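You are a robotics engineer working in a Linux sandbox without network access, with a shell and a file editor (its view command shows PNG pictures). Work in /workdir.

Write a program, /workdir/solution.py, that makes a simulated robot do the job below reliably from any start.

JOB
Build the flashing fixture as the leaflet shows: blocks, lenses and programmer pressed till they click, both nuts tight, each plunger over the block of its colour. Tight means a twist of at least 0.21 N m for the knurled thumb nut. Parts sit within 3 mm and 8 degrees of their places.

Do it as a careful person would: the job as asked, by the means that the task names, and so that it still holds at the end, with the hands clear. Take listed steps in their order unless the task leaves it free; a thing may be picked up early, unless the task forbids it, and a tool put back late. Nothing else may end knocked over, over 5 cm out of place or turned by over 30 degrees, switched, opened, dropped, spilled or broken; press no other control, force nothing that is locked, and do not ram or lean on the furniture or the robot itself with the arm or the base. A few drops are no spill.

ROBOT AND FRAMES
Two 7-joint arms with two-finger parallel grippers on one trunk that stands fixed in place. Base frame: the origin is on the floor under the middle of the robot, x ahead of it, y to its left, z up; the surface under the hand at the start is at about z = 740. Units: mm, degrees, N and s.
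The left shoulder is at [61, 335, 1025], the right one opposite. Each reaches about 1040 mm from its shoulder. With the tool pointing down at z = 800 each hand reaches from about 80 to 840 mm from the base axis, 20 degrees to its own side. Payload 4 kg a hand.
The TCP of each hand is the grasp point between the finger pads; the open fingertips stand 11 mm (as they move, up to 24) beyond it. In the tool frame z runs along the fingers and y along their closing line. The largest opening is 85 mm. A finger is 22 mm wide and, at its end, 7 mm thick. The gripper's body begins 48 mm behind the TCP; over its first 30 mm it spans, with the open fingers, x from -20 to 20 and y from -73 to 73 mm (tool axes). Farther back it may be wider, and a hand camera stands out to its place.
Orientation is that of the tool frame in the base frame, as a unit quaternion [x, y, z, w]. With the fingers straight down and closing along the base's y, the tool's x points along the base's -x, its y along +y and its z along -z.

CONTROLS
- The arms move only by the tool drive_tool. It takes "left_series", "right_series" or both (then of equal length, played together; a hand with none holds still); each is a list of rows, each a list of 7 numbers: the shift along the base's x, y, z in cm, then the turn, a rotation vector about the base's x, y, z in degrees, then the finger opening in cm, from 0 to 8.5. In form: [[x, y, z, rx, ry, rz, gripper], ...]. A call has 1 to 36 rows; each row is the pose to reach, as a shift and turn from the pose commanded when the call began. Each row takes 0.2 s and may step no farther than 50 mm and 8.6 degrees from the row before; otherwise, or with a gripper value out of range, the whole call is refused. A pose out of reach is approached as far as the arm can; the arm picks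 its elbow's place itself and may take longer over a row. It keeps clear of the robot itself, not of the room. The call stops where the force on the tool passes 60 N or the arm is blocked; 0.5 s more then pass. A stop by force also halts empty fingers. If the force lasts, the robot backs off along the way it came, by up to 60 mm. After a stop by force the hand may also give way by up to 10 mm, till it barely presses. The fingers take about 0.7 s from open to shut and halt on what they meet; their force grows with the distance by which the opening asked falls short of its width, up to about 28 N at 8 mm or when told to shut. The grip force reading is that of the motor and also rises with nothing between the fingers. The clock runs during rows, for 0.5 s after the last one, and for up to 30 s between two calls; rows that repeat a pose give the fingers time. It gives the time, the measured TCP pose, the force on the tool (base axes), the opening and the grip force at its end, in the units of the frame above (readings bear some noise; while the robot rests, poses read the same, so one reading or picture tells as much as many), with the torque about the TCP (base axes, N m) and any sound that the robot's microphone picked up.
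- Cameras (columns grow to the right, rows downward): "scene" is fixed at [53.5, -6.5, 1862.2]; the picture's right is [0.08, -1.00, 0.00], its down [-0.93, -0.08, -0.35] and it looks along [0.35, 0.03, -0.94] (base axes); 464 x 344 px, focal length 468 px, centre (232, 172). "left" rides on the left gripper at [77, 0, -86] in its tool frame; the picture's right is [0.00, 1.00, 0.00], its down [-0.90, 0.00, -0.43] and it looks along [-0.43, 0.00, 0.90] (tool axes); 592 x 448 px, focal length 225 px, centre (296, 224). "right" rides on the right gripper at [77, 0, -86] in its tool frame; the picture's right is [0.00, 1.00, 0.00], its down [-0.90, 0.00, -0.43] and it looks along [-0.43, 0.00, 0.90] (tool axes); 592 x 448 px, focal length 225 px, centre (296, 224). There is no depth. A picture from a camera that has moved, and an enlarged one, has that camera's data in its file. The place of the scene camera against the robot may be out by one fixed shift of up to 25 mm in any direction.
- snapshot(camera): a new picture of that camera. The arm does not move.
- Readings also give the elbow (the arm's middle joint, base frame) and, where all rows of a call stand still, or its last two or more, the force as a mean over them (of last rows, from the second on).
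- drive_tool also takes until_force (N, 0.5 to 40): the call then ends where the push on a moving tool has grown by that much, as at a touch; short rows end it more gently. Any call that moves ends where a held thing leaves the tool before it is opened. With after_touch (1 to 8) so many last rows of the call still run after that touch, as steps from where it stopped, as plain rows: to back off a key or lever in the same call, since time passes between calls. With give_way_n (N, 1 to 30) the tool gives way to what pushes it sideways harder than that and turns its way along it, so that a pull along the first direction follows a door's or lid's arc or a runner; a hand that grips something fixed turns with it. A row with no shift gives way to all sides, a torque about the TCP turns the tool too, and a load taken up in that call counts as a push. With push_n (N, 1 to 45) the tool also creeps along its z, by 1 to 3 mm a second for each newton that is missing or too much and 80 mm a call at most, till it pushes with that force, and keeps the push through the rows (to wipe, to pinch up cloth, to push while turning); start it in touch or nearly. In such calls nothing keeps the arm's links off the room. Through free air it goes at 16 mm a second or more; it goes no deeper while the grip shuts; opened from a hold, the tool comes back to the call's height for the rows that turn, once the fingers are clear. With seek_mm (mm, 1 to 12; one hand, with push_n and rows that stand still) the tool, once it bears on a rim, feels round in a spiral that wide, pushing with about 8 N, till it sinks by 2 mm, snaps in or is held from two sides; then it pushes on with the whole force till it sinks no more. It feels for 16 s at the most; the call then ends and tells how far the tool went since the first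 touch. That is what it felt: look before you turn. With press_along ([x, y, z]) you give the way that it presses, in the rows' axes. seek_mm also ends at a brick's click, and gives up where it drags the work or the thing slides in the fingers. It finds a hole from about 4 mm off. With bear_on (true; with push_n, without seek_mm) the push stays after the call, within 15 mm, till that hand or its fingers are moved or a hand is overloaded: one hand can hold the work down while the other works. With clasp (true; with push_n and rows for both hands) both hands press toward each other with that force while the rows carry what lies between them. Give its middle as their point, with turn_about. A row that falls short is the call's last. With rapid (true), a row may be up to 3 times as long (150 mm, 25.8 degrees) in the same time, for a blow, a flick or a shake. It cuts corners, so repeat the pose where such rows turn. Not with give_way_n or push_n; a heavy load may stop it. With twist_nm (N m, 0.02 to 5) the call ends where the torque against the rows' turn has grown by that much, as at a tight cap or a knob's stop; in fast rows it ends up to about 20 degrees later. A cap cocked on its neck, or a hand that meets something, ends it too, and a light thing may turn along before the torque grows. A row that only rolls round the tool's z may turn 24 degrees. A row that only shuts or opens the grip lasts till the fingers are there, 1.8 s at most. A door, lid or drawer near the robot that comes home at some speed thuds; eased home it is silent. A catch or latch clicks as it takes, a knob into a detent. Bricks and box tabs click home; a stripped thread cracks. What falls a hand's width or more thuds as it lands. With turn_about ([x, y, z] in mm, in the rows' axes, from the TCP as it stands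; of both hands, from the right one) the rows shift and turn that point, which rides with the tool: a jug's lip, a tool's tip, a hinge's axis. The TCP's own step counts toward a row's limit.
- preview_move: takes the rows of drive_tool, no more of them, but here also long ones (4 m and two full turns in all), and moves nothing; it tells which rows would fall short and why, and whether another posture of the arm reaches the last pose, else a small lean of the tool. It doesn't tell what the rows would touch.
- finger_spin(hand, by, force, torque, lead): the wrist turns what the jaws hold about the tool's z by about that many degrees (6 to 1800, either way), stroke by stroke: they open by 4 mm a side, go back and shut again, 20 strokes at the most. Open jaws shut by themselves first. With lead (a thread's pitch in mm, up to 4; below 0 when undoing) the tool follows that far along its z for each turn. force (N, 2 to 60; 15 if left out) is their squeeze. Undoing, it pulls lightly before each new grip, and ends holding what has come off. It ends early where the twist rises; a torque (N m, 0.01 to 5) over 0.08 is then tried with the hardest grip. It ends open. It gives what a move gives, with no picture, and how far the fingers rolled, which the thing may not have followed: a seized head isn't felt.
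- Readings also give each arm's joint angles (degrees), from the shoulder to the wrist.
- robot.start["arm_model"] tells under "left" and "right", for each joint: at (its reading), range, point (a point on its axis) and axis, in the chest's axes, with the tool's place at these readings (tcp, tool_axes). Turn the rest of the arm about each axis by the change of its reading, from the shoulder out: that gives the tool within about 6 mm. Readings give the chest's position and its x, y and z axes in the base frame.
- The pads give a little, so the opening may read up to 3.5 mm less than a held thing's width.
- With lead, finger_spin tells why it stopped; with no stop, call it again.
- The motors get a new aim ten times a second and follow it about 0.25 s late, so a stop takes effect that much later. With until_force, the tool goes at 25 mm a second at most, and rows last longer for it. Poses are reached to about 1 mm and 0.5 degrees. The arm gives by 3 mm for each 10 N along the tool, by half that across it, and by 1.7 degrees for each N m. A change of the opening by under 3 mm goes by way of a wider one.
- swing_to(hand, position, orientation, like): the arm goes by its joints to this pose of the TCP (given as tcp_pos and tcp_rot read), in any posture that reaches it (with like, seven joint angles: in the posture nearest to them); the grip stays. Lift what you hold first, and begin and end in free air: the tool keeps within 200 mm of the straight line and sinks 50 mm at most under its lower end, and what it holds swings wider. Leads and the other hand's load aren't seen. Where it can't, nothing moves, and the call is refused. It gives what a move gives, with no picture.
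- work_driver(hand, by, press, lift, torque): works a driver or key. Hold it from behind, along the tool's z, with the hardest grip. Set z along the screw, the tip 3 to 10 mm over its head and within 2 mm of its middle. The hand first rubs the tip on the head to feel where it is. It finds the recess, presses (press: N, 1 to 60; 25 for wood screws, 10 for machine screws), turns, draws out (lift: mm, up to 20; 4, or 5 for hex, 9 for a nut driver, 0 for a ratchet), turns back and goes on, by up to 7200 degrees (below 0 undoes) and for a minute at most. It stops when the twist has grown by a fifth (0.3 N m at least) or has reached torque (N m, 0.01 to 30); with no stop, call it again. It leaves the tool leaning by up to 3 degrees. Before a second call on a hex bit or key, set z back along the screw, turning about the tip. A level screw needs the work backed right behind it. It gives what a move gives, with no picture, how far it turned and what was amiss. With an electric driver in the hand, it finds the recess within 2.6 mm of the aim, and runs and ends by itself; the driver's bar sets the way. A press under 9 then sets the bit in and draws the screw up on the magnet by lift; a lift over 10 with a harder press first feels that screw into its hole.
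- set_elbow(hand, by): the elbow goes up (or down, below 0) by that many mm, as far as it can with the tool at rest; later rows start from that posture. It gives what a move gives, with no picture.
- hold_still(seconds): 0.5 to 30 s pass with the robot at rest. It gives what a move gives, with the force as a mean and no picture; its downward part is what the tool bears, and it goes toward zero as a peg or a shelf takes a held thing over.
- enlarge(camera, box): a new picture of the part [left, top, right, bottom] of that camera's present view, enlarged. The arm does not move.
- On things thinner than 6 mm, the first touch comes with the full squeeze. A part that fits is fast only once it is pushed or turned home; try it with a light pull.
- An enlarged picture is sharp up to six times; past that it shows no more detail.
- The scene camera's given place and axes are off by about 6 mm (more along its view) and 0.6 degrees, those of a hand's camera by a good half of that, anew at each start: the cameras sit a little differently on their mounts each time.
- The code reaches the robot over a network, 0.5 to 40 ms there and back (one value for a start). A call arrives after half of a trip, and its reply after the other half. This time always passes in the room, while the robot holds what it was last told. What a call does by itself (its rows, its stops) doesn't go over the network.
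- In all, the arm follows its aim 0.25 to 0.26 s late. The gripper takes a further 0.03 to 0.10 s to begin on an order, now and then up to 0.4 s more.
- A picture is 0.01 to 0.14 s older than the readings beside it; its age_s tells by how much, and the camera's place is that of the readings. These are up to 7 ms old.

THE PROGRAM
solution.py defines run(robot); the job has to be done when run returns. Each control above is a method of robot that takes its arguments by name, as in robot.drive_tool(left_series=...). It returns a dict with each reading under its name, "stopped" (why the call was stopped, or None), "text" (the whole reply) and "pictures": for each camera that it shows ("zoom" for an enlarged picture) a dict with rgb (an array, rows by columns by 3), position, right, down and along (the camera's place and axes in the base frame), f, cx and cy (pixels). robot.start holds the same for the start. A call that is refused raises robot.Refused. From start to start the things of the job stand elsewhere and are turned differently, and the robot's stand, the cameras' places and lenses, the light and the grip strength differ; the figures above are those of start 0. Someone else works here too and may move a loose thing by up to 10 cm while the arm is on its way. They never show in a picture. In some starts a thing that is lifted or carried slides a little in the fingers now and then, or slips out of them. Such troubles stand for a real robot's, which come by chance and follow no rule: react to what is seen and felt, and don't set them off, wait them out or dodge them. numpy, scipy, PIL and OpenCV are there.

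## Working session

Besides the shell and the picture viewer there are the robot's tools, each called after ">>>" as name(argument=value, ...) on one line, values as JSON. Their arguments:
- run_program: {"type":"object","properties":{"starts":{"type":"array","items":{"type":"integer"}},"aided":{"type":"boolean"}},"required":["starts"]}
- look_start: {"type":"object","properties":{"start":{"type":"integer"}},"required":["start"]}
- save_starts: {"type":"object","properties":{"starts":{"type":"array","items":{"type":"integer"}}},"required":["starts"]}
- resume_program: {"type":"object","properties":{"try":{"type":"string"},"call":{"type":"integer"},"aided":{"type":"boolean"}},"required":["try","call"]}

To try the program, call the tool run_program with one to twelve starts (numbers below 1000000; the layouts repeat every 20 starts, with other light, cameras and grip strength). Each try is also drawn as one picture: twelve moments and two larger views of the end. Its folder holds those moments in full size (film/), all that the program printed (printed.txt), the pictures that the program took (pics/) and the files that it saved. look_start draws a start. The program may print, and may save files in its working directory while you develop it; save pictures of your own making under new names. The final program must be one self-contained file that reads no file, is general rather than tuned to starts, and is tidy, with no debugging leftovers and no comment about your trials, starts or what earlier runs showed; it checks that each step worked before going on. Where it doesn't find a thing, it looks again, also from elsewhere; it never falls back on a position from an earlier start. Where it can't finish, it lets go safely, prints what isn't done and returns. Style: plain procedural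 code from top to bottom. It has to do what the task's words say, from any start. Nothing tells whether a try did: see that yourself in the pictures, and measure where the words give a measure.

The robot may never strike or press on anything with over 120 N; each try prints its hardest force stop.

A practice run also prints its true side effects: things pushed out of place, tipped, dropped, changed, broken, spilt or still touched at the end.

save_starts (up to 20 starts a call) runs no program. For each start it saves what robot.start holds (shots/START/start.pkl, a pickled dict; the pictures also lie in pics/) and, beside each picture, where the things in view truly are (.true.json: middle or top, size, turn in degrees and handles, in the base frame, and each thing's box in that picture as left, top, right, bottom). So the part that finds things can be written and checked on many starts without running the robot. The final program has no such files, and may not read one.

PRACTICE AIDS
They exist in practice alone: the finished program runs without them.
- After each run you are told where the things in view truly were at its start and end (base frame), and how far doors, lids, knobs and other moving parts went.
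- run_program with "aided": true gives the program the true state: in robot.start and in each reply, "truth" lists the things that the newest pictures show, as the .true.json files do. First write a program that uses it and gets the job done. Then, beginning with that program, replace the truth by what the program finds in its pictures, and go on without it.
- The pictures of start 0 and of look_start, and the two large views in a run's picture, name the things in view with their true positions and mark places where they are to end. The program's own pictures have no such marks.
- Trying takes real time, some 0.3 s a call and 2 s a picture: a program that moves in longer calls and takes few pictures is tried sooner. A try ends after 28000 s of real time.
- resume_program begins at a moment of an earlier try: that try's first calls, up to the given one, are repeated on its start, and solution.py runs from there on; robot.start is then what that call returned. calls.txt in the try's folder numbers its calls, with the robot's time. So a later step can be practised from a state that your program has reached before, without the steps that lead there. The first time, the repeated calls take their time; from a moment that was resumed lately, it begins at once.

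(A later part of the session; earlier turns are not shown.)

View /workdir/a.png

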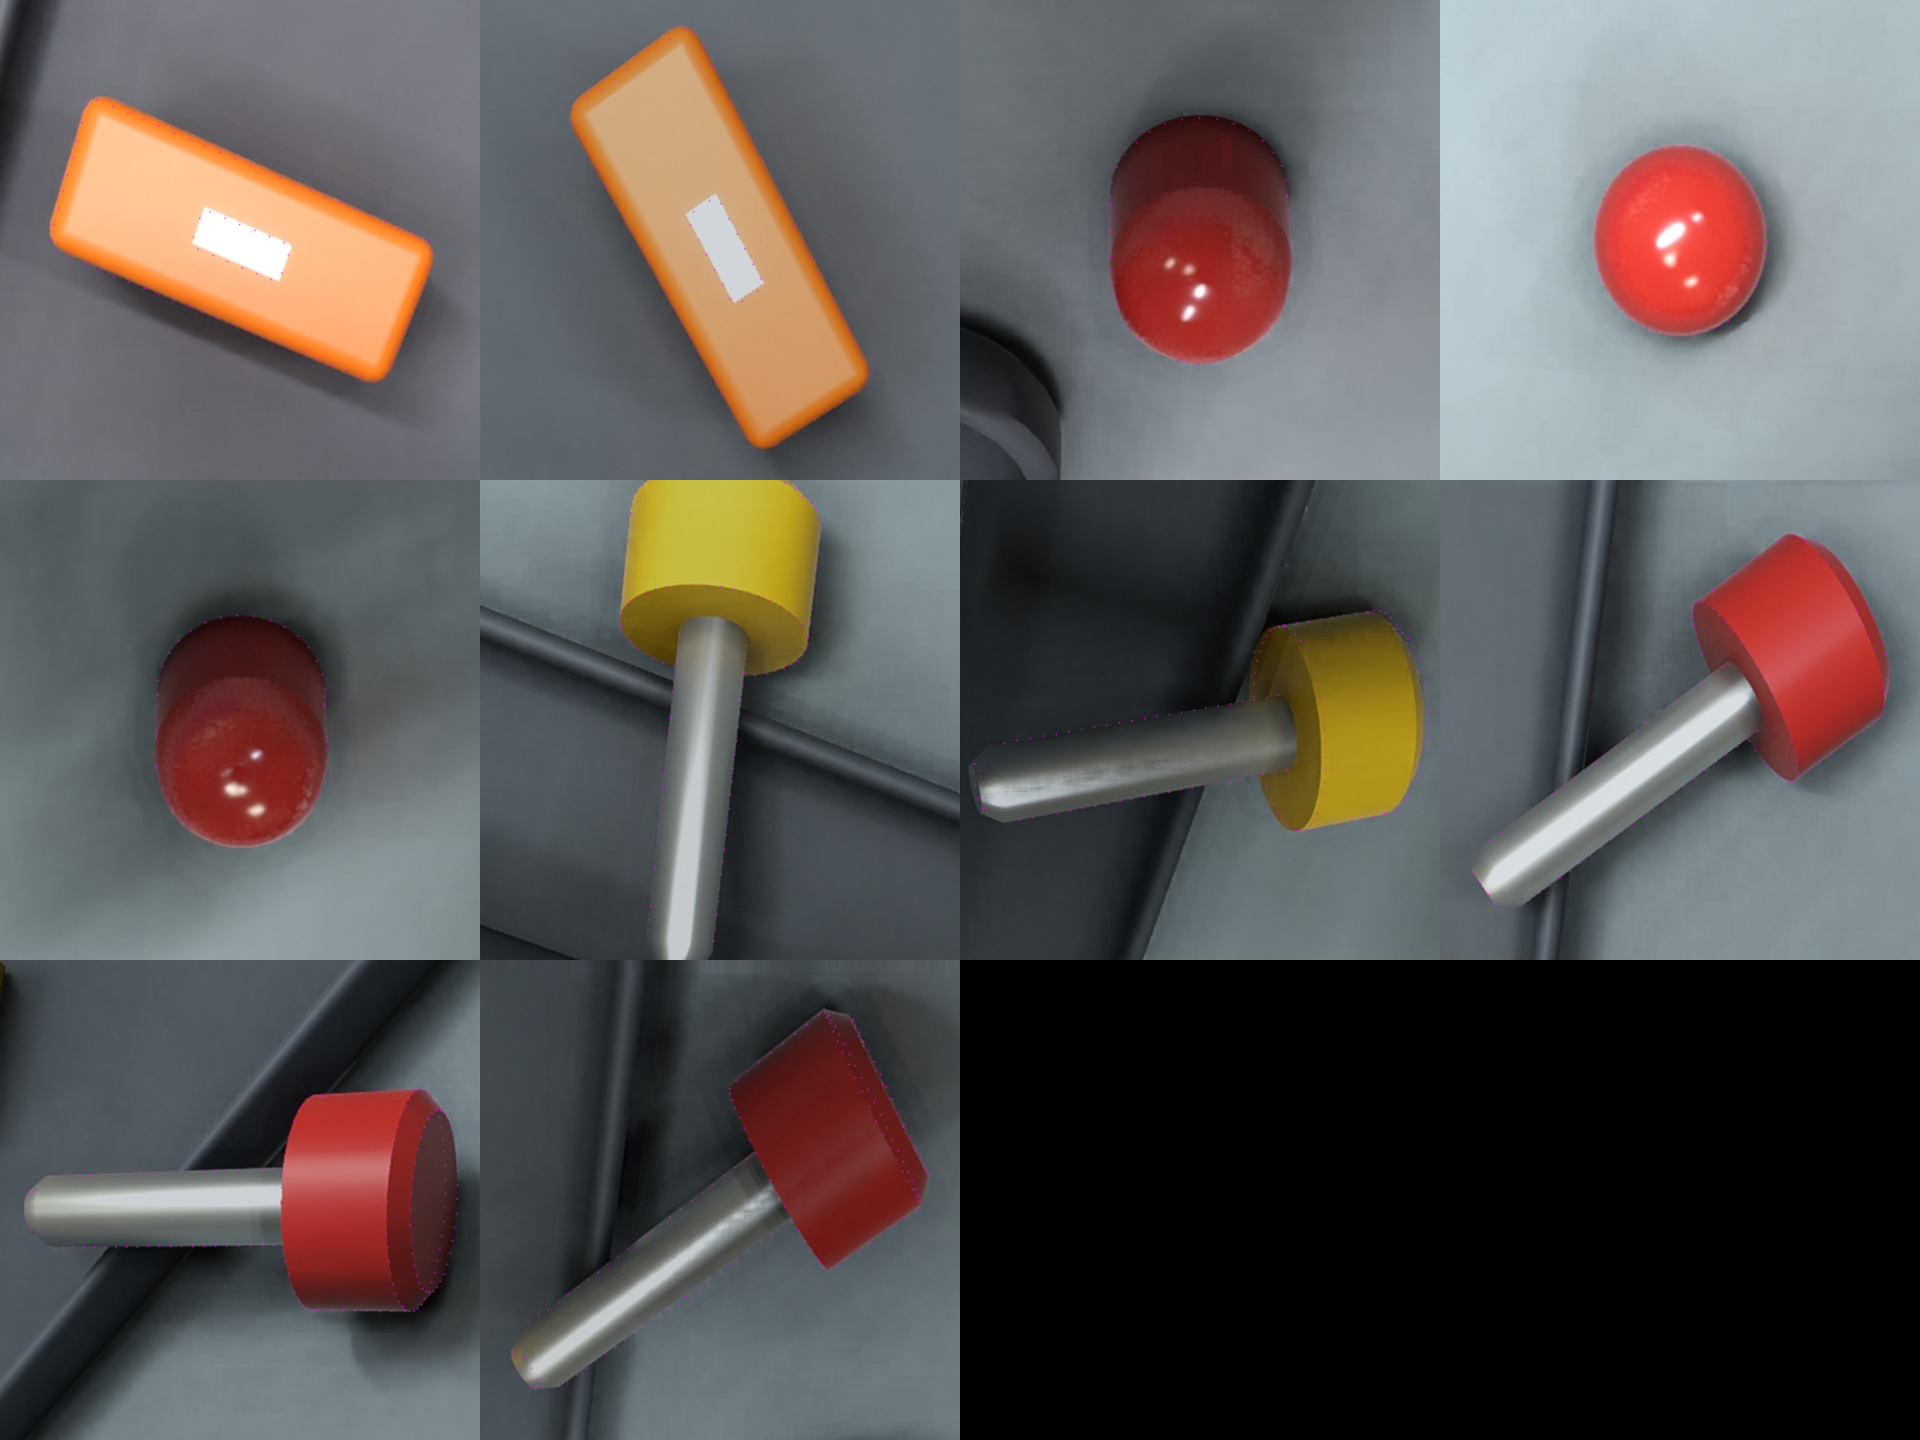

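```bash
cd /workdir; ls; cat build.py; wc -l src/*.py dev/*.py
```

```text
a.png
b.png
build.py
dev
m.py
pics
runs
shots
solution.py
src
start0
import sys,glob,re
src=''.join(open(f).read() for f in sorted(glob.glob('src/*.py')))
if 'final' in sys.argv:
    src=''.join(l for l in src.splitlines(True) if not l.rstrip().endswith('#DEV'))
else:
    src+=open('dev/hooks.py').read()
    for f in sys.argv[1:]: src+='\n'+open(f).read()
open('solution.py','w').write(src)
   145 src/a_geometry.py
   130 src/b_shapes.py
   147 src/c_vision.py
   252 src/c_zfinding.py
   322 src/d_arm.py
    41 dev/cal0.py
    15 dev/cal1.py
    48 dev/cal2.py
    65 dev/dims.py
    12 dev/e1.py
    17 dev/e2.py
    25 dev/e3.py
    20 dev/e4.py
    36 dev/e5.py
    31 dev/hooks.py
     6 dev/known.py
    61 dev/lib.py
    27 dev/m1.py
    59 dev/meas.py
    45 dev/refine.py
    22 dev/t_close.py
    18 dev/t_survey.py
    43 dev/x0.py
  1587 total
```

```bash
cd /workdir; cat src/a_geometry.py src/b_shapes.py
```

```text
"""Builds the flashing fixture: finds each part with the hand cameras, fits it, and checks it.

Units are mm, degrees and N. A pose is a 4 x 4 matrix in the robot's base frame.
"""
import cv2
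import numpy as np
from scipy.spatial.transform import Rotation

UP = np.array([0.0, 0.0, 1.0])


# ---------------------------------------------------------------- poses and solids

def shift(x=0.0, y=0.0, z=0.0):
    pose = np.eye(4)
    pose[:3, 3] = x, y, z
    return pose


def turn(x=0.0, y=0.0, z=0.0):
    """A pure rotation, given as a rotation vector in degrees."""
    pose = np.eye(4)
    pose[:3, :3] = cv2.Rodrigues(np.radians([x, y, z]))[0]
    return pose


def inverse(pose):
    result = np.eye(4)
    result[:3, :3] = pose[:3, :3].T
    result[:3, 3] = -pose[:3, :3].T @ pose[:3, 3]
    return result


def apply(pose, points):
    return np.asarray(points, float) @ pose[:3, :3].T + pose[:3, 3]


def nudged(pose, step):
    """The pose shifted by step[:3] and turned about its own origin by step[3:], in base axes."""
    result = turn(*step[3:]) @ pose
    result[:3, 3] = pose[:3, 3] + step[:3]
    return result


def between(start, end):
    """The step for which nudged(start, step) is end."""
    spin = Rotation.from_matrix(end[:3, :3] @ start[:3, :3].T).as_rotvec(degrees=True)
    return np.concatenate([end[:3, 3] - start[:3, 3], spin])


def unit(vectors):
    vectors = np.asarray(vectors, float)
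    return vectors / np.maximum(np.linalg.norm(vectors, axis=-1, keepdims=True), 1e-9)


def angle(a, b):
    return np.degrees(np.arccos(np.clip(unit(a) @ unit(b), -1, 1)))


def apart(a, b):
    """Horizontal distance between two poses."""
    return np.linalg.norm(a[:2, 3] - b[:2, 3])


def heading(vector):
    return np.degrees(np.arctan2(vector[1], vector[0]))


def box(length, width, low, high, x=0.0, y=0.0):
    """A solid is its middle, its half sizes, and whether it is round about z."""
    return [x, y, (low + high) / 2, length / 2, width / 2, (high - low) / 2, 0]


def rod(diameter, low, high, x=0.0, y=0.0):
    return [x, y, (low + high) / 2, diameter / 2, diameter / 2, (high - low) / 2, 1]


def distance_to(solids, points):
    """Distance of each point from the nearest solid; negative inside."""
    nearest = np.full(len(points), np.inf)
    for solid in solids:
        d = np.abs(points - solid[:3])
        if solid[6]:
            d = np.column_stack([np.hypot(d[:, 0], d[:, 1]) - solid[3], d[:, 2] - solid[5]])
        else:
            d = d - solid[3:6]
        outside = np.maximum(d, 0)
        nearest = np.minimum(nearest, np.sqrt((outside * outside).sum(1)) + np.minimum(d.max(1), 0))
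    return nearest


def hidden_by(solids, eye, points, margin=-0.2):
    """Whether the line from the eye to each point passes through a solid grown by margin."""
    solids = np.array(solids)[:, None]
    rays = points - eye
    rays[np.abs(rays) < 1e-6] = 1e-6
    origin, half = eye - solids[..., :3], solids[..., 3:6] + margin
    a, b = (-half - origin) / rays, (half - origin) / rays
    enter, leave = np.minimum(a, b).max(2), np.maximum(a, b).min(2)
    square = (rays[:, :2] ** 2).sum(1)
    middle = -(rays[:, :2] * origin[..., :2]).sum(2) / square
    spread = middle ** 2 - ((origin[..., :2] ** 2).sum(2) - half[..., 0] ** 2) / square
    root = np.where(solids[..., 6], np.sqrt(np.maximum(spread, 0)), np.inf)
    enter, leave = np.maximum(enter, middle - root), np.minimum(leave, middle + root)
    return ((enter < leave) & (enter < 1) & (leave > 0)).any(0)


def line(start, end, spacing):
    """Points along a line, each with its tangent, as rows of six."""
    start, end = np.asarray(start, float), np.asarray(end, float)
    count = max(2, round(np.linalg.norm(end - start) / spacing))
    points = start + np.outer((np.arange(count) + 0.5) / count, end - start)
    return np.hstack([points, np.tile(unit(end - start), (count, 1))])


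def circle(diameter, z, x=0.0, y=0.0, spacing=1.5):
    a = np.linspace(0, 2 * np.pi, max(10, round(np.pi * diameter / spacing)), endpoint=False)
    cos, sin, r = np.cos(a), np.sin(a), diameter / 2
    return np.column_stack([x + r * cos, y + r * sin, z + 0 * a, -sin, cos, 0 * a])


def rectangle(length, width, z, x=0.0, y=0.0, spacing=1.5):
    corners = [(x + i * length / 2, y + j * width / 2, z) for i, j in ((-1, -1), (1, -1), (1, 1), (-1, 1))]
    return np.vstack([line(corners[k - 1], corners[k], spacing) for k in range(4)])


def creases(solid, spacing=1.5):
    """The edges of a solid, as points with tangents."""
    x, y, z, a, b, c, is_round = solid
    if is_round:
        return np.vstack([circle(2 * a, z + s * c, x, y, spacing) for s in (-1, 1)])
    uprights = [line((x + i * a, y + j * b, z - c), (x + i * a, y + j * b, z + c), spacing)
                for i in (-1, 1) for j in (-1, 1)]
    return np.vstack([rectangle(2 * a, 2 * b, z + s * c, x, y, spacing) for s in (-1, 1)] + uprights)


def skin(solid, spacing):
    """Points all over the surface of a solid."""
    x, y, z, a, b, c, is_round = solid
    grid = [np.linspace(-half, half, 2 + int(2 * half / spacing)) for half in (a, b, c)]
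    points = np.stack(np.meshgrid(*grid), -1).reshape(-1, 3)
    points = points[(np.abs(points) > np.array([a, b, c]) - 1e-6).any(1)]
    if is_round:
        points[:, :2] *= np.minimum(1, a / np.maximum(np.hypot(*points[:, :2].T), 1e-6))[:, None]
    return points + (x, y, z)


# ---------------------------------------------------------------- the things of the job

TABLE = 740.0
DECK = 24.0
POSTS = (-115.0, 115.0)
SOCKETS = {"red": -62.0, "yellow": 0.0, "blue": 62.0}
LAMPS = {"green": (-88.0, -44.0), "red": (-26.0, -44.0)}
HEADER = (86.0, -46.0)

# Hue and its tolerance, then the ranges of saturation and of brightness against the table's.
PAINTS = dict(red=(0, 12, 0.35, 1, 0.15, 9), orange=(22, 9, 0.4, 1, 0.15, 9), yellow=(47, 15, 0.35, 1, 0.15, 9),
              green=(130, 35, 0.3, 1, 0.15, 9), blue=(224, 14, 0.42, 1, 0.15, 9), deck=(212, 10, 0.18, 0.62, 0.3, 9),
              white=(0, 180, 0, 0.25, 0.7, 9), bright=(0, 180, 0, 0.25, 1.2, 9), dark=(0, 180, 0, 0.3, 0, 0.78),
              brass=(42, 24, 0.03, 1, 0.4, 9))


def shape(solids, coat, marks=(), sharp=None, spacing=1.5, **more):
    """A thing's solids, points that show its paint, its edges (those of the sharp solids, and marks) and its skin."""
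    sharp = solids if sharp is None else sharp
    points = np.vstack([skin(solid, 3.5 if min(solid[3:5]) < 30 else 5 if solid[3] > 97 else 12) for solid in solids])
    points = points[distance_to(solids, points) > -0.5]
    middle = (points.min(0) + points.max(0)) / 2
    return dict(solids=solids, coat=np.asarray(coat, float)[:, :3], barrels=[solid for solid in sharp if solid[6]],
                edges=np.vstack([creases(solid, spacing) for solid in sharp] + list(marks)), skin=points,
                middle=middle, radius=np.linalg.norm(points - middle, axis=1).max(), **more)


def base_shape():
    slab = [box(279.6, 115.6, 0, DECK - 1)]
    posts = [rod(10, DECK, 95, x) for x in POSTS] + [rod(8, 95, 114.3, x) for x in POSTS]
    walls = [box(31 if j else 3, 3 if j else 31, DECK, DECK + 6, x + 14 * i, 14 * j)
             for x in SOCKETS.values() for i, j in ((-1, 0), (1, 0), (0, -1), (0, 1))]
    collars = [rod(16.1, DECK, DECK + 3, *lamp) for lamp in LAMPS.values()]
    pegs = [rod(8, DECK + 3, DECK + 13, *lamp) for lamp in LAMPS.values()]
    header = [box(30.2, 10.2, DECK, DECK + 6, *HEADER)]
    marks = [circle(3.2, DECK + 0.1, x + i, j, 0.8) for x in SOCKETS.values() for i in (-6, 6) for j in (-6, 6)]
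    marks += [rectangle(30.9, 30.9, DECK + 6, x) for x in SOCKETS.values()]
    marks += [circle(size, DECK + z, *lamp) for lamp in LAMPS.values() for size, z in ((22, 0.1), (16.1, 3))]
    marks += [creases(header[0], 2.5), creases(slab[0], 6)]
    return shape(slab + posts + walls + collars + pegs + header, rectangle(266, 104, DECK, spacing=15), marks, posts, 4,
                 surround=rectangle(310, 146, DECK, spacing=15))


def tray_shape(fittings, marks=()):
    rim = [box(309 if j else 4, 4 if j else 238, 0, 10, 152.5 * i, 117 * j) for i, j in ((-1, 0), (1, 0), (0, -1), (0, 1))]
    marks = [rectangle(length, length - 71, z, spacing=12) for length, z in ((309, 0), (309, 10), (302, 4))] + list(marks)
    return shape([box(309, 238, 0, 4)] + rim + fittings, rectangle(298, 227, 8, spacing=15), marks, fittings, 4,
                 surround=rectangle(333, 262, 8, spacing=15))


def leaflet_shape():
    steps = [box(193 - 0.62 * z, 420, z, z + 16, 0.31 * z) for z in range(0, 256, 16)]
    corners = [(-98, -211, 2), (60, -211, 257), (60, 211, 257), (-98, 211, 2)]
    marks = [line(corners[k - 1], corners[k], 10) for k in range(4)]
    surround = [line((-110, -205, 4), (-110, 205, 4), 20)] + [line((-94, y, 4), (-94, 1.2 * y, 4), 5) for y in (-215, 215)]
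    return shape(steps, line((-94, -208, 4), (-94, 208, 4), 10), marks, [], surround=np.vstack(surround))


def strip_shape(width, height, hole):
    holes = [circle(11, height, x) for x in POSTS] + [circle(hole, height, x) for x in SOCKETS.values()]
    return shape([box(260, width, 0, height)], rectangle(252, width - 9, height, spacing=10), holes, spacing=4,
                 surround=rectangle(276, width + 14, height, spacing=10))


def tube_shape(diameter, bore, height):
    marks = [circle(bore, 0), circle(bore, height)]
    return shape([rod(diameter, 0, height)], circle((diameter + bore) / 2, height), marks, rests=[(0, 0)])


def block_shape():
    body = [box(24, 24, 0, 15)]
    pins = [rod(2.2, 15, 25, i, j) for i in (-6, 6) for j in (-6, 6)]
    return shape(body + pins, skin(box(19, 19, 3, 13), 8), sharp=body, rests=[(0, 90)])


def lens_shape():
    solids = [rod(16, 0, 9), rod(13, 9, 13.5), rod(7, 13.5, 16)]
    lens = shape(solids, skin(rod(11, 3, 12), 5), [circle(16, 0)], [], dome=(8.0, 9.0), rests=[(0, 0)])
    return dict(lens, barrels=solids[:1])


SHAPES = {
    "base": base_shape(),
    "rail tray": tray_shape([box(8, 124, 4, 16, x, 36) for x in (-92, 92)]),
    "rack tray": tray_shape([box(23.6, 170, 4, 34, 106.3), box(12, 34, 4, 10.3, -104, -64)],
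                            [circle(9, 34, 106.3, y) for y in SOCKETS.values()]),
    "leaflet": leaflet_shape(),
    "block": block_shape(),
    "lens": lens_shape(),
    "programmer": shape([box(35.5, 13.6, 7.5, 29), box(26, 6, 0, 7.5)], skin(box(31, 10, 11, 26), 9),
                        [rectangle(9, 3.4, 29)], rests=[(0, 180)]),
    "bush": tube_shape(22, 12.4, 16),
    "plate": strip_shape(54, 8, 40.8),
    "ring": shape([rod(48, 7, 16), rod(39, 0, 7)], circle(43, 16, spacing=5), [circle(37.7, 16), circle(33, 0)],
                  rests=[(0, 0)]),
    "sleeve": tube_shape(20, 12.4, 40),
    "bar": strip_shape(28, 10, 9),
    "nut": shape([rod(30, 5, 15), rod(16, 0, 5)], circle(20, 15, spacing=3), [circle(10.3, 0), circle(10.3, 15)],
                 rests=[(0, 0)]),
    "plunger": shape([rod(22, 0, 12), rod(8, -36, 0), rod(18, 12, 14), rod(5, -38, -36)], skin(rod(16, 3, 10), 6),
                     rests=[(79, 360), (102, 360)]),
}

KIT = [("base", "deck"), ("rail tray", "dark"), ("rack tray", "dark"), ("leaflet", "bright"), ("plate", "orange"),
       ("bar", "bright"), ("programmer", "orange"), *[("lens", colour) for colour in LAMPS],
       *[(kind, colour) for kind in ("block", "plunger") for colour in SOCKETS],
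       *[("bush", "brass")] * 2, *[("ring", "white")] * 3, *[("sleeve", "dark")] * 2, *[("nut", "white")] * 2]

things = []


def fingertip_reach(gap):
    """How far the fingertips stand beyond the TCP at this opening."""
    return np.interp(gap, (0, 15, 30, 45, 60, 72, 85), (23.8, 24.3, 23.6, 21.7, 18.8, 15.5, 10.9))


def finger_solids(gap):
    tip = fingertip_reach(gap)
    solids = [box(40, 146, -100, -48)]
    for side in (-1, 1):
        for length, inner, outer, low, high in ((22, 0, 7, -38, 0), (23, 7, 13.5, -38, -5.5),
                                                (30, 0, 21, -44, -31), (36, 0, 34, -56, -37), (38, 0, 44, -75, -56)):
            outer = min(outer, 75 - gap / 2)
            solids.append(box(length, outer - inner, tip + low, tip + high, 0, side * (gap + inner + outer) / 2))
    return solids


WRIST_SOLIDS = [rod(92, -360, -85), box(38, 46, -130, -77, 78), box(28, 46, -130, -76, -45), box(60, 92, -185, -130, 55)]
```

```bash
cd /workdir; cat src/c_vision.py src/c_zfinding.py
```

```text
# ---------------------------------------------------------------- fitting shapes to pictures

def project(picture, points):
    """Pixel coordinates of points in the base frame; a pixel's middle is at a whole number."""
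    local = (np.asarray(points, float) - picture["eye"][:3, 3]) @ picture["eye"][:3, :3]
    return picture["centre"] + picture["f"] * local[..., :2] / np.maximum(local[..., 2:], 1.0)


def on_level(picture, pixels, z):
    """The points at height z that these pixels show."""
    flat = (np.asarray(pixels, float) - picture["centre"]) / picture["f"]
    rays = flat @ picture["eye"][:3, :2].T + picture["eye"][:3, 2]
    return picture["eye"][:3, 3] + rays * (z - picture["eye"][2, 3]) / np.minimum(rays[..., 2:], -0.05)


def sample(image, pixels):
    pixels = np.asarray(pixels, np.float32)
    return cv2.remap(image, pixels[..., 0], pixels[..., 1], cv2.INTER_LINEAR, borderMode=cv2.BORDER_REPLICATE)


def scale_at(picture, point):
    """Pixels to a millimetre at a point."""
    return picture["f"] / max((point - picture["eye"][:3, 3]) @ picture["eye"][:3, 2], 1.0)


def middle_of(thing, pose=None):
    return apply(thing["pose"] if pose is None else pose, thing["middle"])


def in_view(picture, points, subject=None):
    """Whether each point lies in the picture, hidden neither by the hand nor by any thing but the subject."""
    pixels = project(picture, points)
    seen = ((pixels > 3) & (pixels < np.array(picture["image"].shape[1::-1]) - 4)).all(1)
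    eye = picture["eye"][:3, 3]
    screens = [(finger_solids(picture["gap"]), picture["tool"], picture["tool"][:3, 3], 90)]
    screens += [(thing["solids"], thing["pose"], middle_of(thing), thing["radius"])
                for thing in things if thing is not subject and thing["pose"] is not None]
    rays = unit(points - eye)
    for solids, pose, middle, radius in screens:
        near = seen & (((middle - eye) ** 2).sum() - (rays @ (middle - eye)) ** 2 < radius ** 2)
        if near.any():
            back = inverse(pose)
            seen[near] = ~hidden_by(solids, apply(back, eye), apply(back, points[near]), -0.4)
    return seen


def outline(shape, eye):
    """The edges of a shape that show from the eye, all in the shape's own frame."""
    edges = [shape["edges"]]
    for x, y, z, r, _, half, _ in shape["barrels"]:
        away = np.hypot(eye[0] - x, eye[1] - y)
        for side in (-1, 1) if away > 1.5 * r else ():
            a = np.arctan2(eye[1] - y, eye[0] - x) + side * np.arccos(r / away)
            foot = np.array([x + r * np.cos(a), y + r * np.sin(a), z])
            edges.append(line(foot - half * UP, foot + half * UP, 1.5))
    if "dome" in shape:
        r, z = shape["dome"]
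        sight = eye - z * UP
        near = r / np.linalg.norm(sight)
        across = unit(np.cross(sight, (0.6, 0.8, 0.0)))
        axes = np.array([across, np.cross(unit(sight), across), unit(sight)])
        rim = circle(2 * r * np.sqrt(1 - near ** 2), r * near, spacing=1.0)
        rim = np.hstack([rim[:, :3] @ axes + z * UP, rim[:, 3:] @ axes])
        edges.append(rim[rim[:, 2] > z])
    edges = np.vstack(edges)
    return edges[~hidden_by(shape["solids"], eye, edges[:, :3])]


def drawn(shape, pose, picture):
    """Where a shape's edges should show: their points, pixels and normals, and the share in view."""
    edges = outline(shape, apply(inverse(pose), picture["eye"][:3, 3]))
    points = apply(pose, edges[:, :3])
    pixels = project(picture, points)
    along = project(picture, points + 0.1 * edges[:, 3:] @ pose[:3, :3].T) - pixels
    useful = np.linalg.norm(along, axis=1) > 0.025 * scale_at(picture, pose[:3, 3])
    keep = useful & in_view(picture, points, shape)
    return points[keep], pixels[keep], unit(along[keep])[:, ::-1] * (1, -1), keep.sum() / max(useful.sum(), 1)


def edge_offsets(picture, pixels, normals, reach):
    """How far along each normal the likeliest edge lies, within reach pixels, and its contrast."""
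    steps = np.arange(-np.ceil(reach) - 1.5, np.ceil(reach) + 1.6, 0.5)
    profile = sample(picture["image"], pixels[:, None] + steps[:, None] * normals[:, None])
    slope = np.linalg.norm(profile[:, 4:] - profile[:, :-4], axis=2)
    steps = steps[3:-3]
    left, middle, right = slope[:, :-2], slope[:, 1:-1], slope[:, 2:]
    peaks = (middle >= left) & (middle >= right)
    best = np.argmax(peaks * np.sqrt(middle) * np.exp(-(steps / reach) ** 2), axis=1)
    left, middle, right, peaks = (a[np.arange(len(best)), best] for a in (left, middle, right, peaks))
    fine = 0.25 * (right - left) / np.maximum(2 * middle - left - right, 1e-3)
    return steps[best] + np.clip(fine, -0.25, 0.25), middle * peaks


def pull_on(picture, points, normals):
    """Pixels that each point moves along its normal for a millimetre along the base's axes."""
    axes = picture["eye"][:3, :3]
    local = (points - picture["eye"][:3, 3]) @ axes
    inward = -(normals * local[:, :2]).sum(1) / local[:, 2]
    return picture["f"] / local[:, 2:] * np.column_stack([normals, inward]) @ axes.T


def fit(shape, guess, pictures, slack, reaches=(2.5, 1.5, 0.8, 0.5), axes=np.eye(3)):
    """Moves a shape onto the edges in the pictures.

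    slack is how far the guess may be out along and about the given axes; reaches are the
    distances in mm within which edges are looked for, round by round. Gives the pose, and the
    matrix that tells how firmly the edges fix it.
    """
    frame = np.kron(np.eye(2), axes)
    stiffness = frame @ np.diag(1 / np.square(slack)) @ frame.T
    pose, firmness = guess, np.zeros((6, 6))
    for reach in reaches:
        rows, offsets, weights, limits = [], [], [], []
        for picture in pictures:
            points, pixels, normals, _ = drawn(shape, pose, picture)
            if len(points) < 8:
                continue
            limit = max(1.5, reach * scale_at(picture, pose[:3, 3]))
            offset, contrast = edge_offsets(picture, pixels, normals, limit)
            pull = pull_on(picture, points, normals)
            rows.append(np.hstack([pull, np.radians(np.cross(points - pose[:3, 3], pull))]))
            offsets.append(offset)
            weights.append(np.clip((contrast - picture["grain"]) / 20, 0, 1))
            limits.append(np.full(len(points), limit))
        if not rows:
            break
        rows, offsets, weights, limits = map(np.concatenate, (rows, offsets, weights, limits))
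        step, so_far = np.zeros(6), between(guess, pose)
        for share in (0.8, 0.5, 0.3, 0.3):
            trust = weights / (1 + ((offsets - rows @ step) / (share * limits)) ** 2) ** 2
            firmness = (rows.T * trust / 4) @ rows
            step = np.linalg.solve(firmness + stiffness, (rows.T * trust / 4) @ offsets - stiffness @ so_far)
        pose = nudged(pose, step)
    return pose, firmness


def support(shape, pose, picture):
    """The share of a shape's edges that the picture bears out, and the share that is in view."""
    _, pixels, normals, share = drawn(shape, pose, picture)
    if len(pixels) < 8:
        return 0.0, 0.0
    limit = max(1.0, 0.45 * scale_at(picture, pose[:3, 3]))
    offset, contrast = edge_offsets(picture, pixels, normals, limit)
    strength = np.clip((contrast - picture["grain"]) / 12, 0, 1)
    return float(np.mean(strength * (np.abs(offset) < limit))), share


# ---------------------------------------------------------------- finding things

PLAN, PLAN_STEP = ((100, 1200), (-850, 850)), 3.0


def painted(picture, paint):
    """The mask of the pixels that have this paint."""
    if "tones" not in picture:
        picture["tones"] = cv2.cvtColor(picture["image"] / robot_state[picture["hand"]]["grey"], cv2.COLOR_RGB2HSV)
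    if paint not in picture:
        hue, tolerance, *ranges = PAINTS[paint]
        h, s, v = cv2.split(picture["tones"])
        picture[paint] = np.float32((np.abs((h - hue + 180) % 360 - 180) <= tolerance) & (s >= ranges[0])
                                    & (s <= ranges[1]) & (v >= ranges[2]) & (v <= ranges[3]))
    return picture[paint]


def table_grey(pictures):
    """The colour that the bare table has in a camera's pictures."""
    pixels = np.vstack([picture["image"][::6, ::6].reshape(-1, 3) for picture in pictures])
    _, saturation, value = cv2.cvtColor(pixels[None], cv2.COLOR_RGB2HSV)[0].T
    return np.median(pixels[(saturation < 0.35) & (value > np.percentile(value, 35))], axis=0)


def rating(thing, pose, pictures):
    """How well the pictures that show the place bear the thing out there, from 0 to 1."""
    total, weight = 0.0, 1e-6
    coat = apply(pose, thing["coat"])
    for picture in pictures:
        edges, share = support(thing, pose, picture)
        seen = in_view(picture, coat, thing)
        if seen.any():
            paint = sample(painted(picture, thing["paint"]), project(picture, coat[seen])[None]).mean()
            total += share ** 2 * edges * min(1.0, paint / 0.7)
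            weight += share ** 2
    return total / max(weight, 0.1)


def showing(pictures, thing, pose):
    """The pictures in whose frame a thing at this pose lies, wholly or in part."""
    middle = middle_of(thing, pose)
    return [picture for picture in pictures
            if (np.abs(project(picture, middle) - np.array(picture["image"].shape[1::-1]) / 2)
                < np.array(picture["image"].shape[1::-1]) / 2 + 0.6 * thing["radius"] * scale_at(picture, middle)).all()]


def coarse(picture, point):
    """A copy of the picture at about a pixel to the mm at a point, with its edges sorted by direction."""
    factor = min(1.0, round(1.1 / scale_at(picture, point), 1) or 0.1)
    if factor not in picture["copies"]:
        image = cv2.resize(picture["image"], None, fx=factor, fy=factor, interpolation=cv2.INTER_AREA)
        image = cv2.GaussianBlur(image, (0, 0), 0.4 if factor > 0.7 else 0.8)
        du, dv = (cv2.Sobel(image, cv2.CV_32F, i, 1 - i) / 4 for i in (1, 0))
        uu, uv, vv = (du * du).sum(2), (du * dv).sum(2), (dv * dv).sum(2)
        size = np.sqrt(uu + vv)
        strength = np.maximum(size - picture["grain"] / 2, 0) / (size + 12)
        layers = [strength * ((np.cos(a) ** 2 * uu + np.sin(2 * a) * uv + np.sin(a) ** 2 * vv) / (size ** 2 + 1)) ** 4
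                  for a in np.arange(12) * np.pi / 12]
        picture["copies"][factor] = dict(tool=picture["tool"], eye=picture["eye"], gap=picture["gap"], image=image,
                                         layers=np.float32(layers), f=picture["f"] * factor,
                                         centre=(picture["centre"] + 0.5) * factor - 0.5)
    return picture["copies"][factor]


def slide(thing, pose, picture, reach):
    """Slides a thing's edges over the picture by up to reach mm; gives the best match and the pose there."""
    middle = middle_of(thing, pose)
    small = coarse(picture, middle)
    _, pixels, normals, share = drawn(thing, pose, small)
    if len(pixels) < 8:
        return 0.0, pose
    half = int(reach * scale_at(small, middle)) + 1
    kinds = np.round(np.arctan2(normals[:, 1], normals[:, 0]) * 12 / np.pi).astype(int) % 12
    match = sum(cv2.getRectSubPix(small["layers"][kind], (2 * half + 1,) * 2, tuple(pixel))
                for kind, pixel in zip(kinds, pixels.tolist())) / len(pixels)
    _, best, _, place = cv2.minMaxLoc(match)
    moved = on_level(small, project(small, middle) + place - half, middle[2])
    return best * min(1.0, 2 * share), shift(*(moved - middle)) @ pose


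def plan_view(pictures, paint, z):
    """The table from above at height z: the share of the pictures in which each spot has the paint."""
    spots = np.stack(np.meshgrid(np.arange(*PLAN[0], PLAN_STEP), np.arange(*PLAN[1], PLAN_STEP), z), -1)[:, :, 0]
    total, count = np.zeros((2,) + spots.shape[:2], np.float32)
    for picture in pictures:
        pixels = project(picture, spots)
        inside = ((pixels > 0) & (pixels < picture["image"].shape[1::-1])).all(2)
        total += inside * sample(painted(picture, paint), pixels)
        count += inside
    return total / np.maximum(count, 1)


def likely_places(thing, pictures, z, count=4):
    """The poses at height z in which a thing's coat has its paint and its surround has not."""
    view = cv2.GaussianBlur(plan_view(pictures, thing["paint"], z + thing["coat"][0, 2]), (0, 0), 0.6)
    half = int(np.linalg.norm(thing["surround"][:, :2], axis=1).max() / PLAN_STEP) + 1
    best, yaws = np.zeros((2,) + view.shape)
    for yaw in range(-90, 90, 2):
        kernel = np.zeros((2 * half + 1,) * 2, np.float32)
        for points, sign in ((thing["coat"], 1), (thing["surround"][:, :3], -1)):
            cells = np.round(apply(turn(z=yaw), points) / PLAN_STEP + half).astype(int)
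            np.add.at(kernel, (cells[:, 1], cells[:, 0]), sign / len(points))
        match = cv2.filter2D(view, -1, kernel, borderType=cv2.BORDER_CONSTANT)
        yaws[match > best] = yaw
        best = np.maximum(best, match)
    poses = []
    for _ in range(count):
        column, row = cv2.minMaxLoc(best)[3]
        poses.append(shift(PLAN[0][0] + column * PLAN_STEP, PLAN[1][0] + row * PLAN_STEP, z) @ turn(z=yaws[row, column]))
        cv2.circle(best, (column, row), 20, 0, -1)
    return poses


def accent(thing, pose, pictures):
    """How much red there is where the base has its red socket; it tells the base's two ends apart."""
    if thing["kind"] != "base":
        return 0.0
    points = apply(pose, skin(box(40, 40, DECK + 5, DECK + 6, SOCKETS["red"]), 2))
    return max([sample(painted(picture, "red"), project(picture, points)[None]).mean() for picture in pictures] + [0])


def find_large(thing, pictures):
    """Finds a large thing by its outline; gives its rating and pose."""
    results = [(0.0, None)]
    for place in likely_places(thing, pictures, TABLE + 16 * (thing["kind"] in ("plate", "bar"))):
        for guess in (place, place @ turn(z=180)):
            views = showing(pictures, thing, guess)
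            pose = fit(thing, guess, views, (8, 8, 0.5, 0.1, 0.1, 4), (8, 5, 3, 2, 1.2))[0]
            results.append((rating(thing, pose, views) + accent(thing, pose, views), pose))
    return max(results, key=lambda result: result[0])


def calibrate(hand, base, pictures):
    """Finds how the hand's camera sits on its mount, and where the base is, from slanted views of the base."""
    for first in (True, False):
        system = np.diag(1 / np.square([10, 10, 0.1, 0.1, 0.1, 5, 4, 4, 5, 0.4, 0.4, 0.4]))
        sums = -system @ np.r_[0, 0, base["pose"][2, 3] - TABLE, 0, 0, 0, between(MOUNT, robot_state[hand]["mount"])]
        for picture in pictures:
            pose = base["pose"]
            if first:
                tries = [slide(base, shift(z=z) @ pose, picture, 25) for z in range(-12, 13, 4)]
                pose = max(tries, key=lambda result: result[0])[1]
            pose, firmness = fit(base, pose, [picture], (4, 4, 4, 1, 1, 2), (2.5, 1.5, 1, 0.6) if first else (0.6, 0.5))
            axes = picture["tool"][:3, :3]
            lever = np.radians(np.cross(axes.T, pose[:3, 3] - picture["eye"][:3, 3])).T
            rows = np.hstack([np.eye(6), -np.block([[axes, lever], [0 * axes, axes]])])
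            system += rows.T @ firmness @ rows
            sums += rows.T @ firmness @ between(base["pose"], pose)
        step = np.linalg.solve(system, sums)
        base["pose"] = nudged(base["pose"], step[:6])
        robot_state[hand]["mount"] = nudged(robot_state[hand]["mount"], step[6:])
        for picture in pictures:
            develop(picture)


def ground(point, subject):
    """The height of what a thing would rest on at this point."""
    level = TABLE
    for thing in things:
        if thing is not subject and thing["pose"] is not None and "surround" in thing:
            slab = thing["solids"][0]
            if (np.abs(apply(inverse(thing["pose"]), point)[:2]) < slab[3:5]).all():
                level = max(level, thing["pose"][2, 3] + 2 * slab[5])
    return level


def silhouette(thing, picture, grow):
    """The mask of the pixels that a thing's solids, grown by some mm, cover."""
    mask = np.zeros(picture["image"].shape[:2], np.uint8)
    signs = np.array([(i, j, k) for i in (-1, 1) for j in (-1, 1) for k in (-1, 1)])
    for solid in thing["solids"][1 if "tray" in thing["kind"] else 0:]:
        grown = np.add(solid, (0, 0, 0, grow, grow, grow, 0))
        points = creases(grown, 4)[:, :3] if solid[6] else grown[:3] + signs * grown[3:6]
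        pixels = np.clip(project(picture, apply(thing["pose"], points)), -9000, 9000)
        cv2.fillConvexPoly(mask, cv2.convexHull(np.int32(np.round(pixels))), 1)
    return mask


def patches(picture):
    """The patches of a picture that stand out from the table and that no known thing explains."""
    scale = scale_at(picture, on_level(picture, np.array(picture["image"].shape[1::-1]) / 2, TABLE))
    background = cv2.medianBlur(picture["rgb"], min(2 * int(30 * scale) + 1, 201)) + np.float32(12)
    strange = (np.abs(np.log((picture["image"] + 12) / background)).max(2) > 0.27).astype(np.uint8)
    for thing in things:
        if thing["pose"] is not None:
            strange[silhouette(thing, picture, 3) > 0] = 0
    strange = cv2.morphologyEx(strange, cv2.MORPH_OPEN, np.ones((int(2 * scale) + 1,) * 2, np.uint8))
    joined = cv2.morphologyEx(strange, cv2.MORPH_CLOSE, np.ones((int(6 * scale) + 1,) * 2, np.uint8))
    count, labels, boxes, _ = cv2.connectedComponentsWithStats(joined)
    return [np.argwhere((labels == label) & (strange > 0))[:, ::-1]
            for label in range(1, count) if 50 < boxes[label, 4] / scale ** 2 < 9000]


def resting(thing, picture, pixel):
    """The poses in which a thing might rest with its middle at this pixel."""
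    poses = []
    for tilt, period in thing["rests"]:
        slant = turn(y=tilt)
        rise = -apply(slant, thing["skin"] - thing["middle"])[:, 2].min() - 0.3 * max(0, tilt - 103)
        middle = on_level(picture, pixel, ground(on_level(picture, pixel, TABLE + rise), thing) + rise)
        poses += [shift(*middle) @ turn(z=yaw) @ slant @ shift(*-thing["middle"]) for yaw in range(0, max(period, 1), 12)]
    return poses


def settle_on(thing, guess, pictures, reaches=(2.5, 1.5, 1.0, 0.7)):
    """Fits a loose thing, which may lean a little, to the pictures."""
    return fit(thing, guess, pictures, (4, 4, 1.5, 3, 3, 10), reaches)[0]


def candidates(thing, picture, patch):
    """The best matches of a thing in a patch of a picture, each with its pose."""
    spots = on_level(picture, patch, TABLE + 12)
    low, high = spots.min(0), spots.max(0)
    scale = scale_at(picture, (low + high) / 2)
    if painted(picture, thing["paint"])[patch[:, 1], patch[:, 0]].sum() < 25 * scale ** 2 and thing["kind"] != "nut":
        return []
    pixel = project(picture, (low + high) / 2)
    matches = [slide(thing, pose, picture, (high - low).max() / 2 + 8) for pose in resting(thing, picture, pixel)]
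    return sorted(matches, key=lambda match: -match[0])[:2]


def find_small(wanted, pictures):
    """Looks for small things in the pictures and notes the poses of those that it finds."""
    for _ in range(3):
        missing = [thing for thing in wanted if thing["pose"] is None]
        sorts = {(thing["kind"], thing["paint"]): thing for thing in missing}
        sightings = []
        for picture in pictures if missing else ():
            for patch in patches(picture):
                for sort, thing in sorts.items():
                    for match, guess in candidates(thing, picture, patch):
                        if match > 0.2 and rating(thing, guess, [picture]) > 0.1:
                            views = showing(pictures, thing, guess)
                            pose = settle_on(thing, guess, views)
                            sightings.append((rating(thing, pose, views), sort, pose))
        for score, sort, pose in sorted(sightings, key=lambda sighting: -sighting[0]):
            thing = next((t for t in missing if t["pose"] is None and (t["kind"], t["paint"]) == sort), None)
            SEEN.append((score, sort, pose)) #DEV
            if score > 0.4 and thing and not crowded(thing, pose):
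                thing["pose"], thing["score"] = pose, score
        if all(thing["pose"] is None for thing in missing):
            break


def crowded(thing, pose):
    """Whether a thing at this pose would lie inside another."""
    points = apply(pose, thing["skin"] * 0.7 + thing["middle"] * 0.3)
    return any((distance_to(other["solids"], apply(inverse(other["pose"]), points)) < 0).mean() > 0.25
               for other in things if other is not thing and other["pose"] is not None)
SEEN = [] #DEV
```

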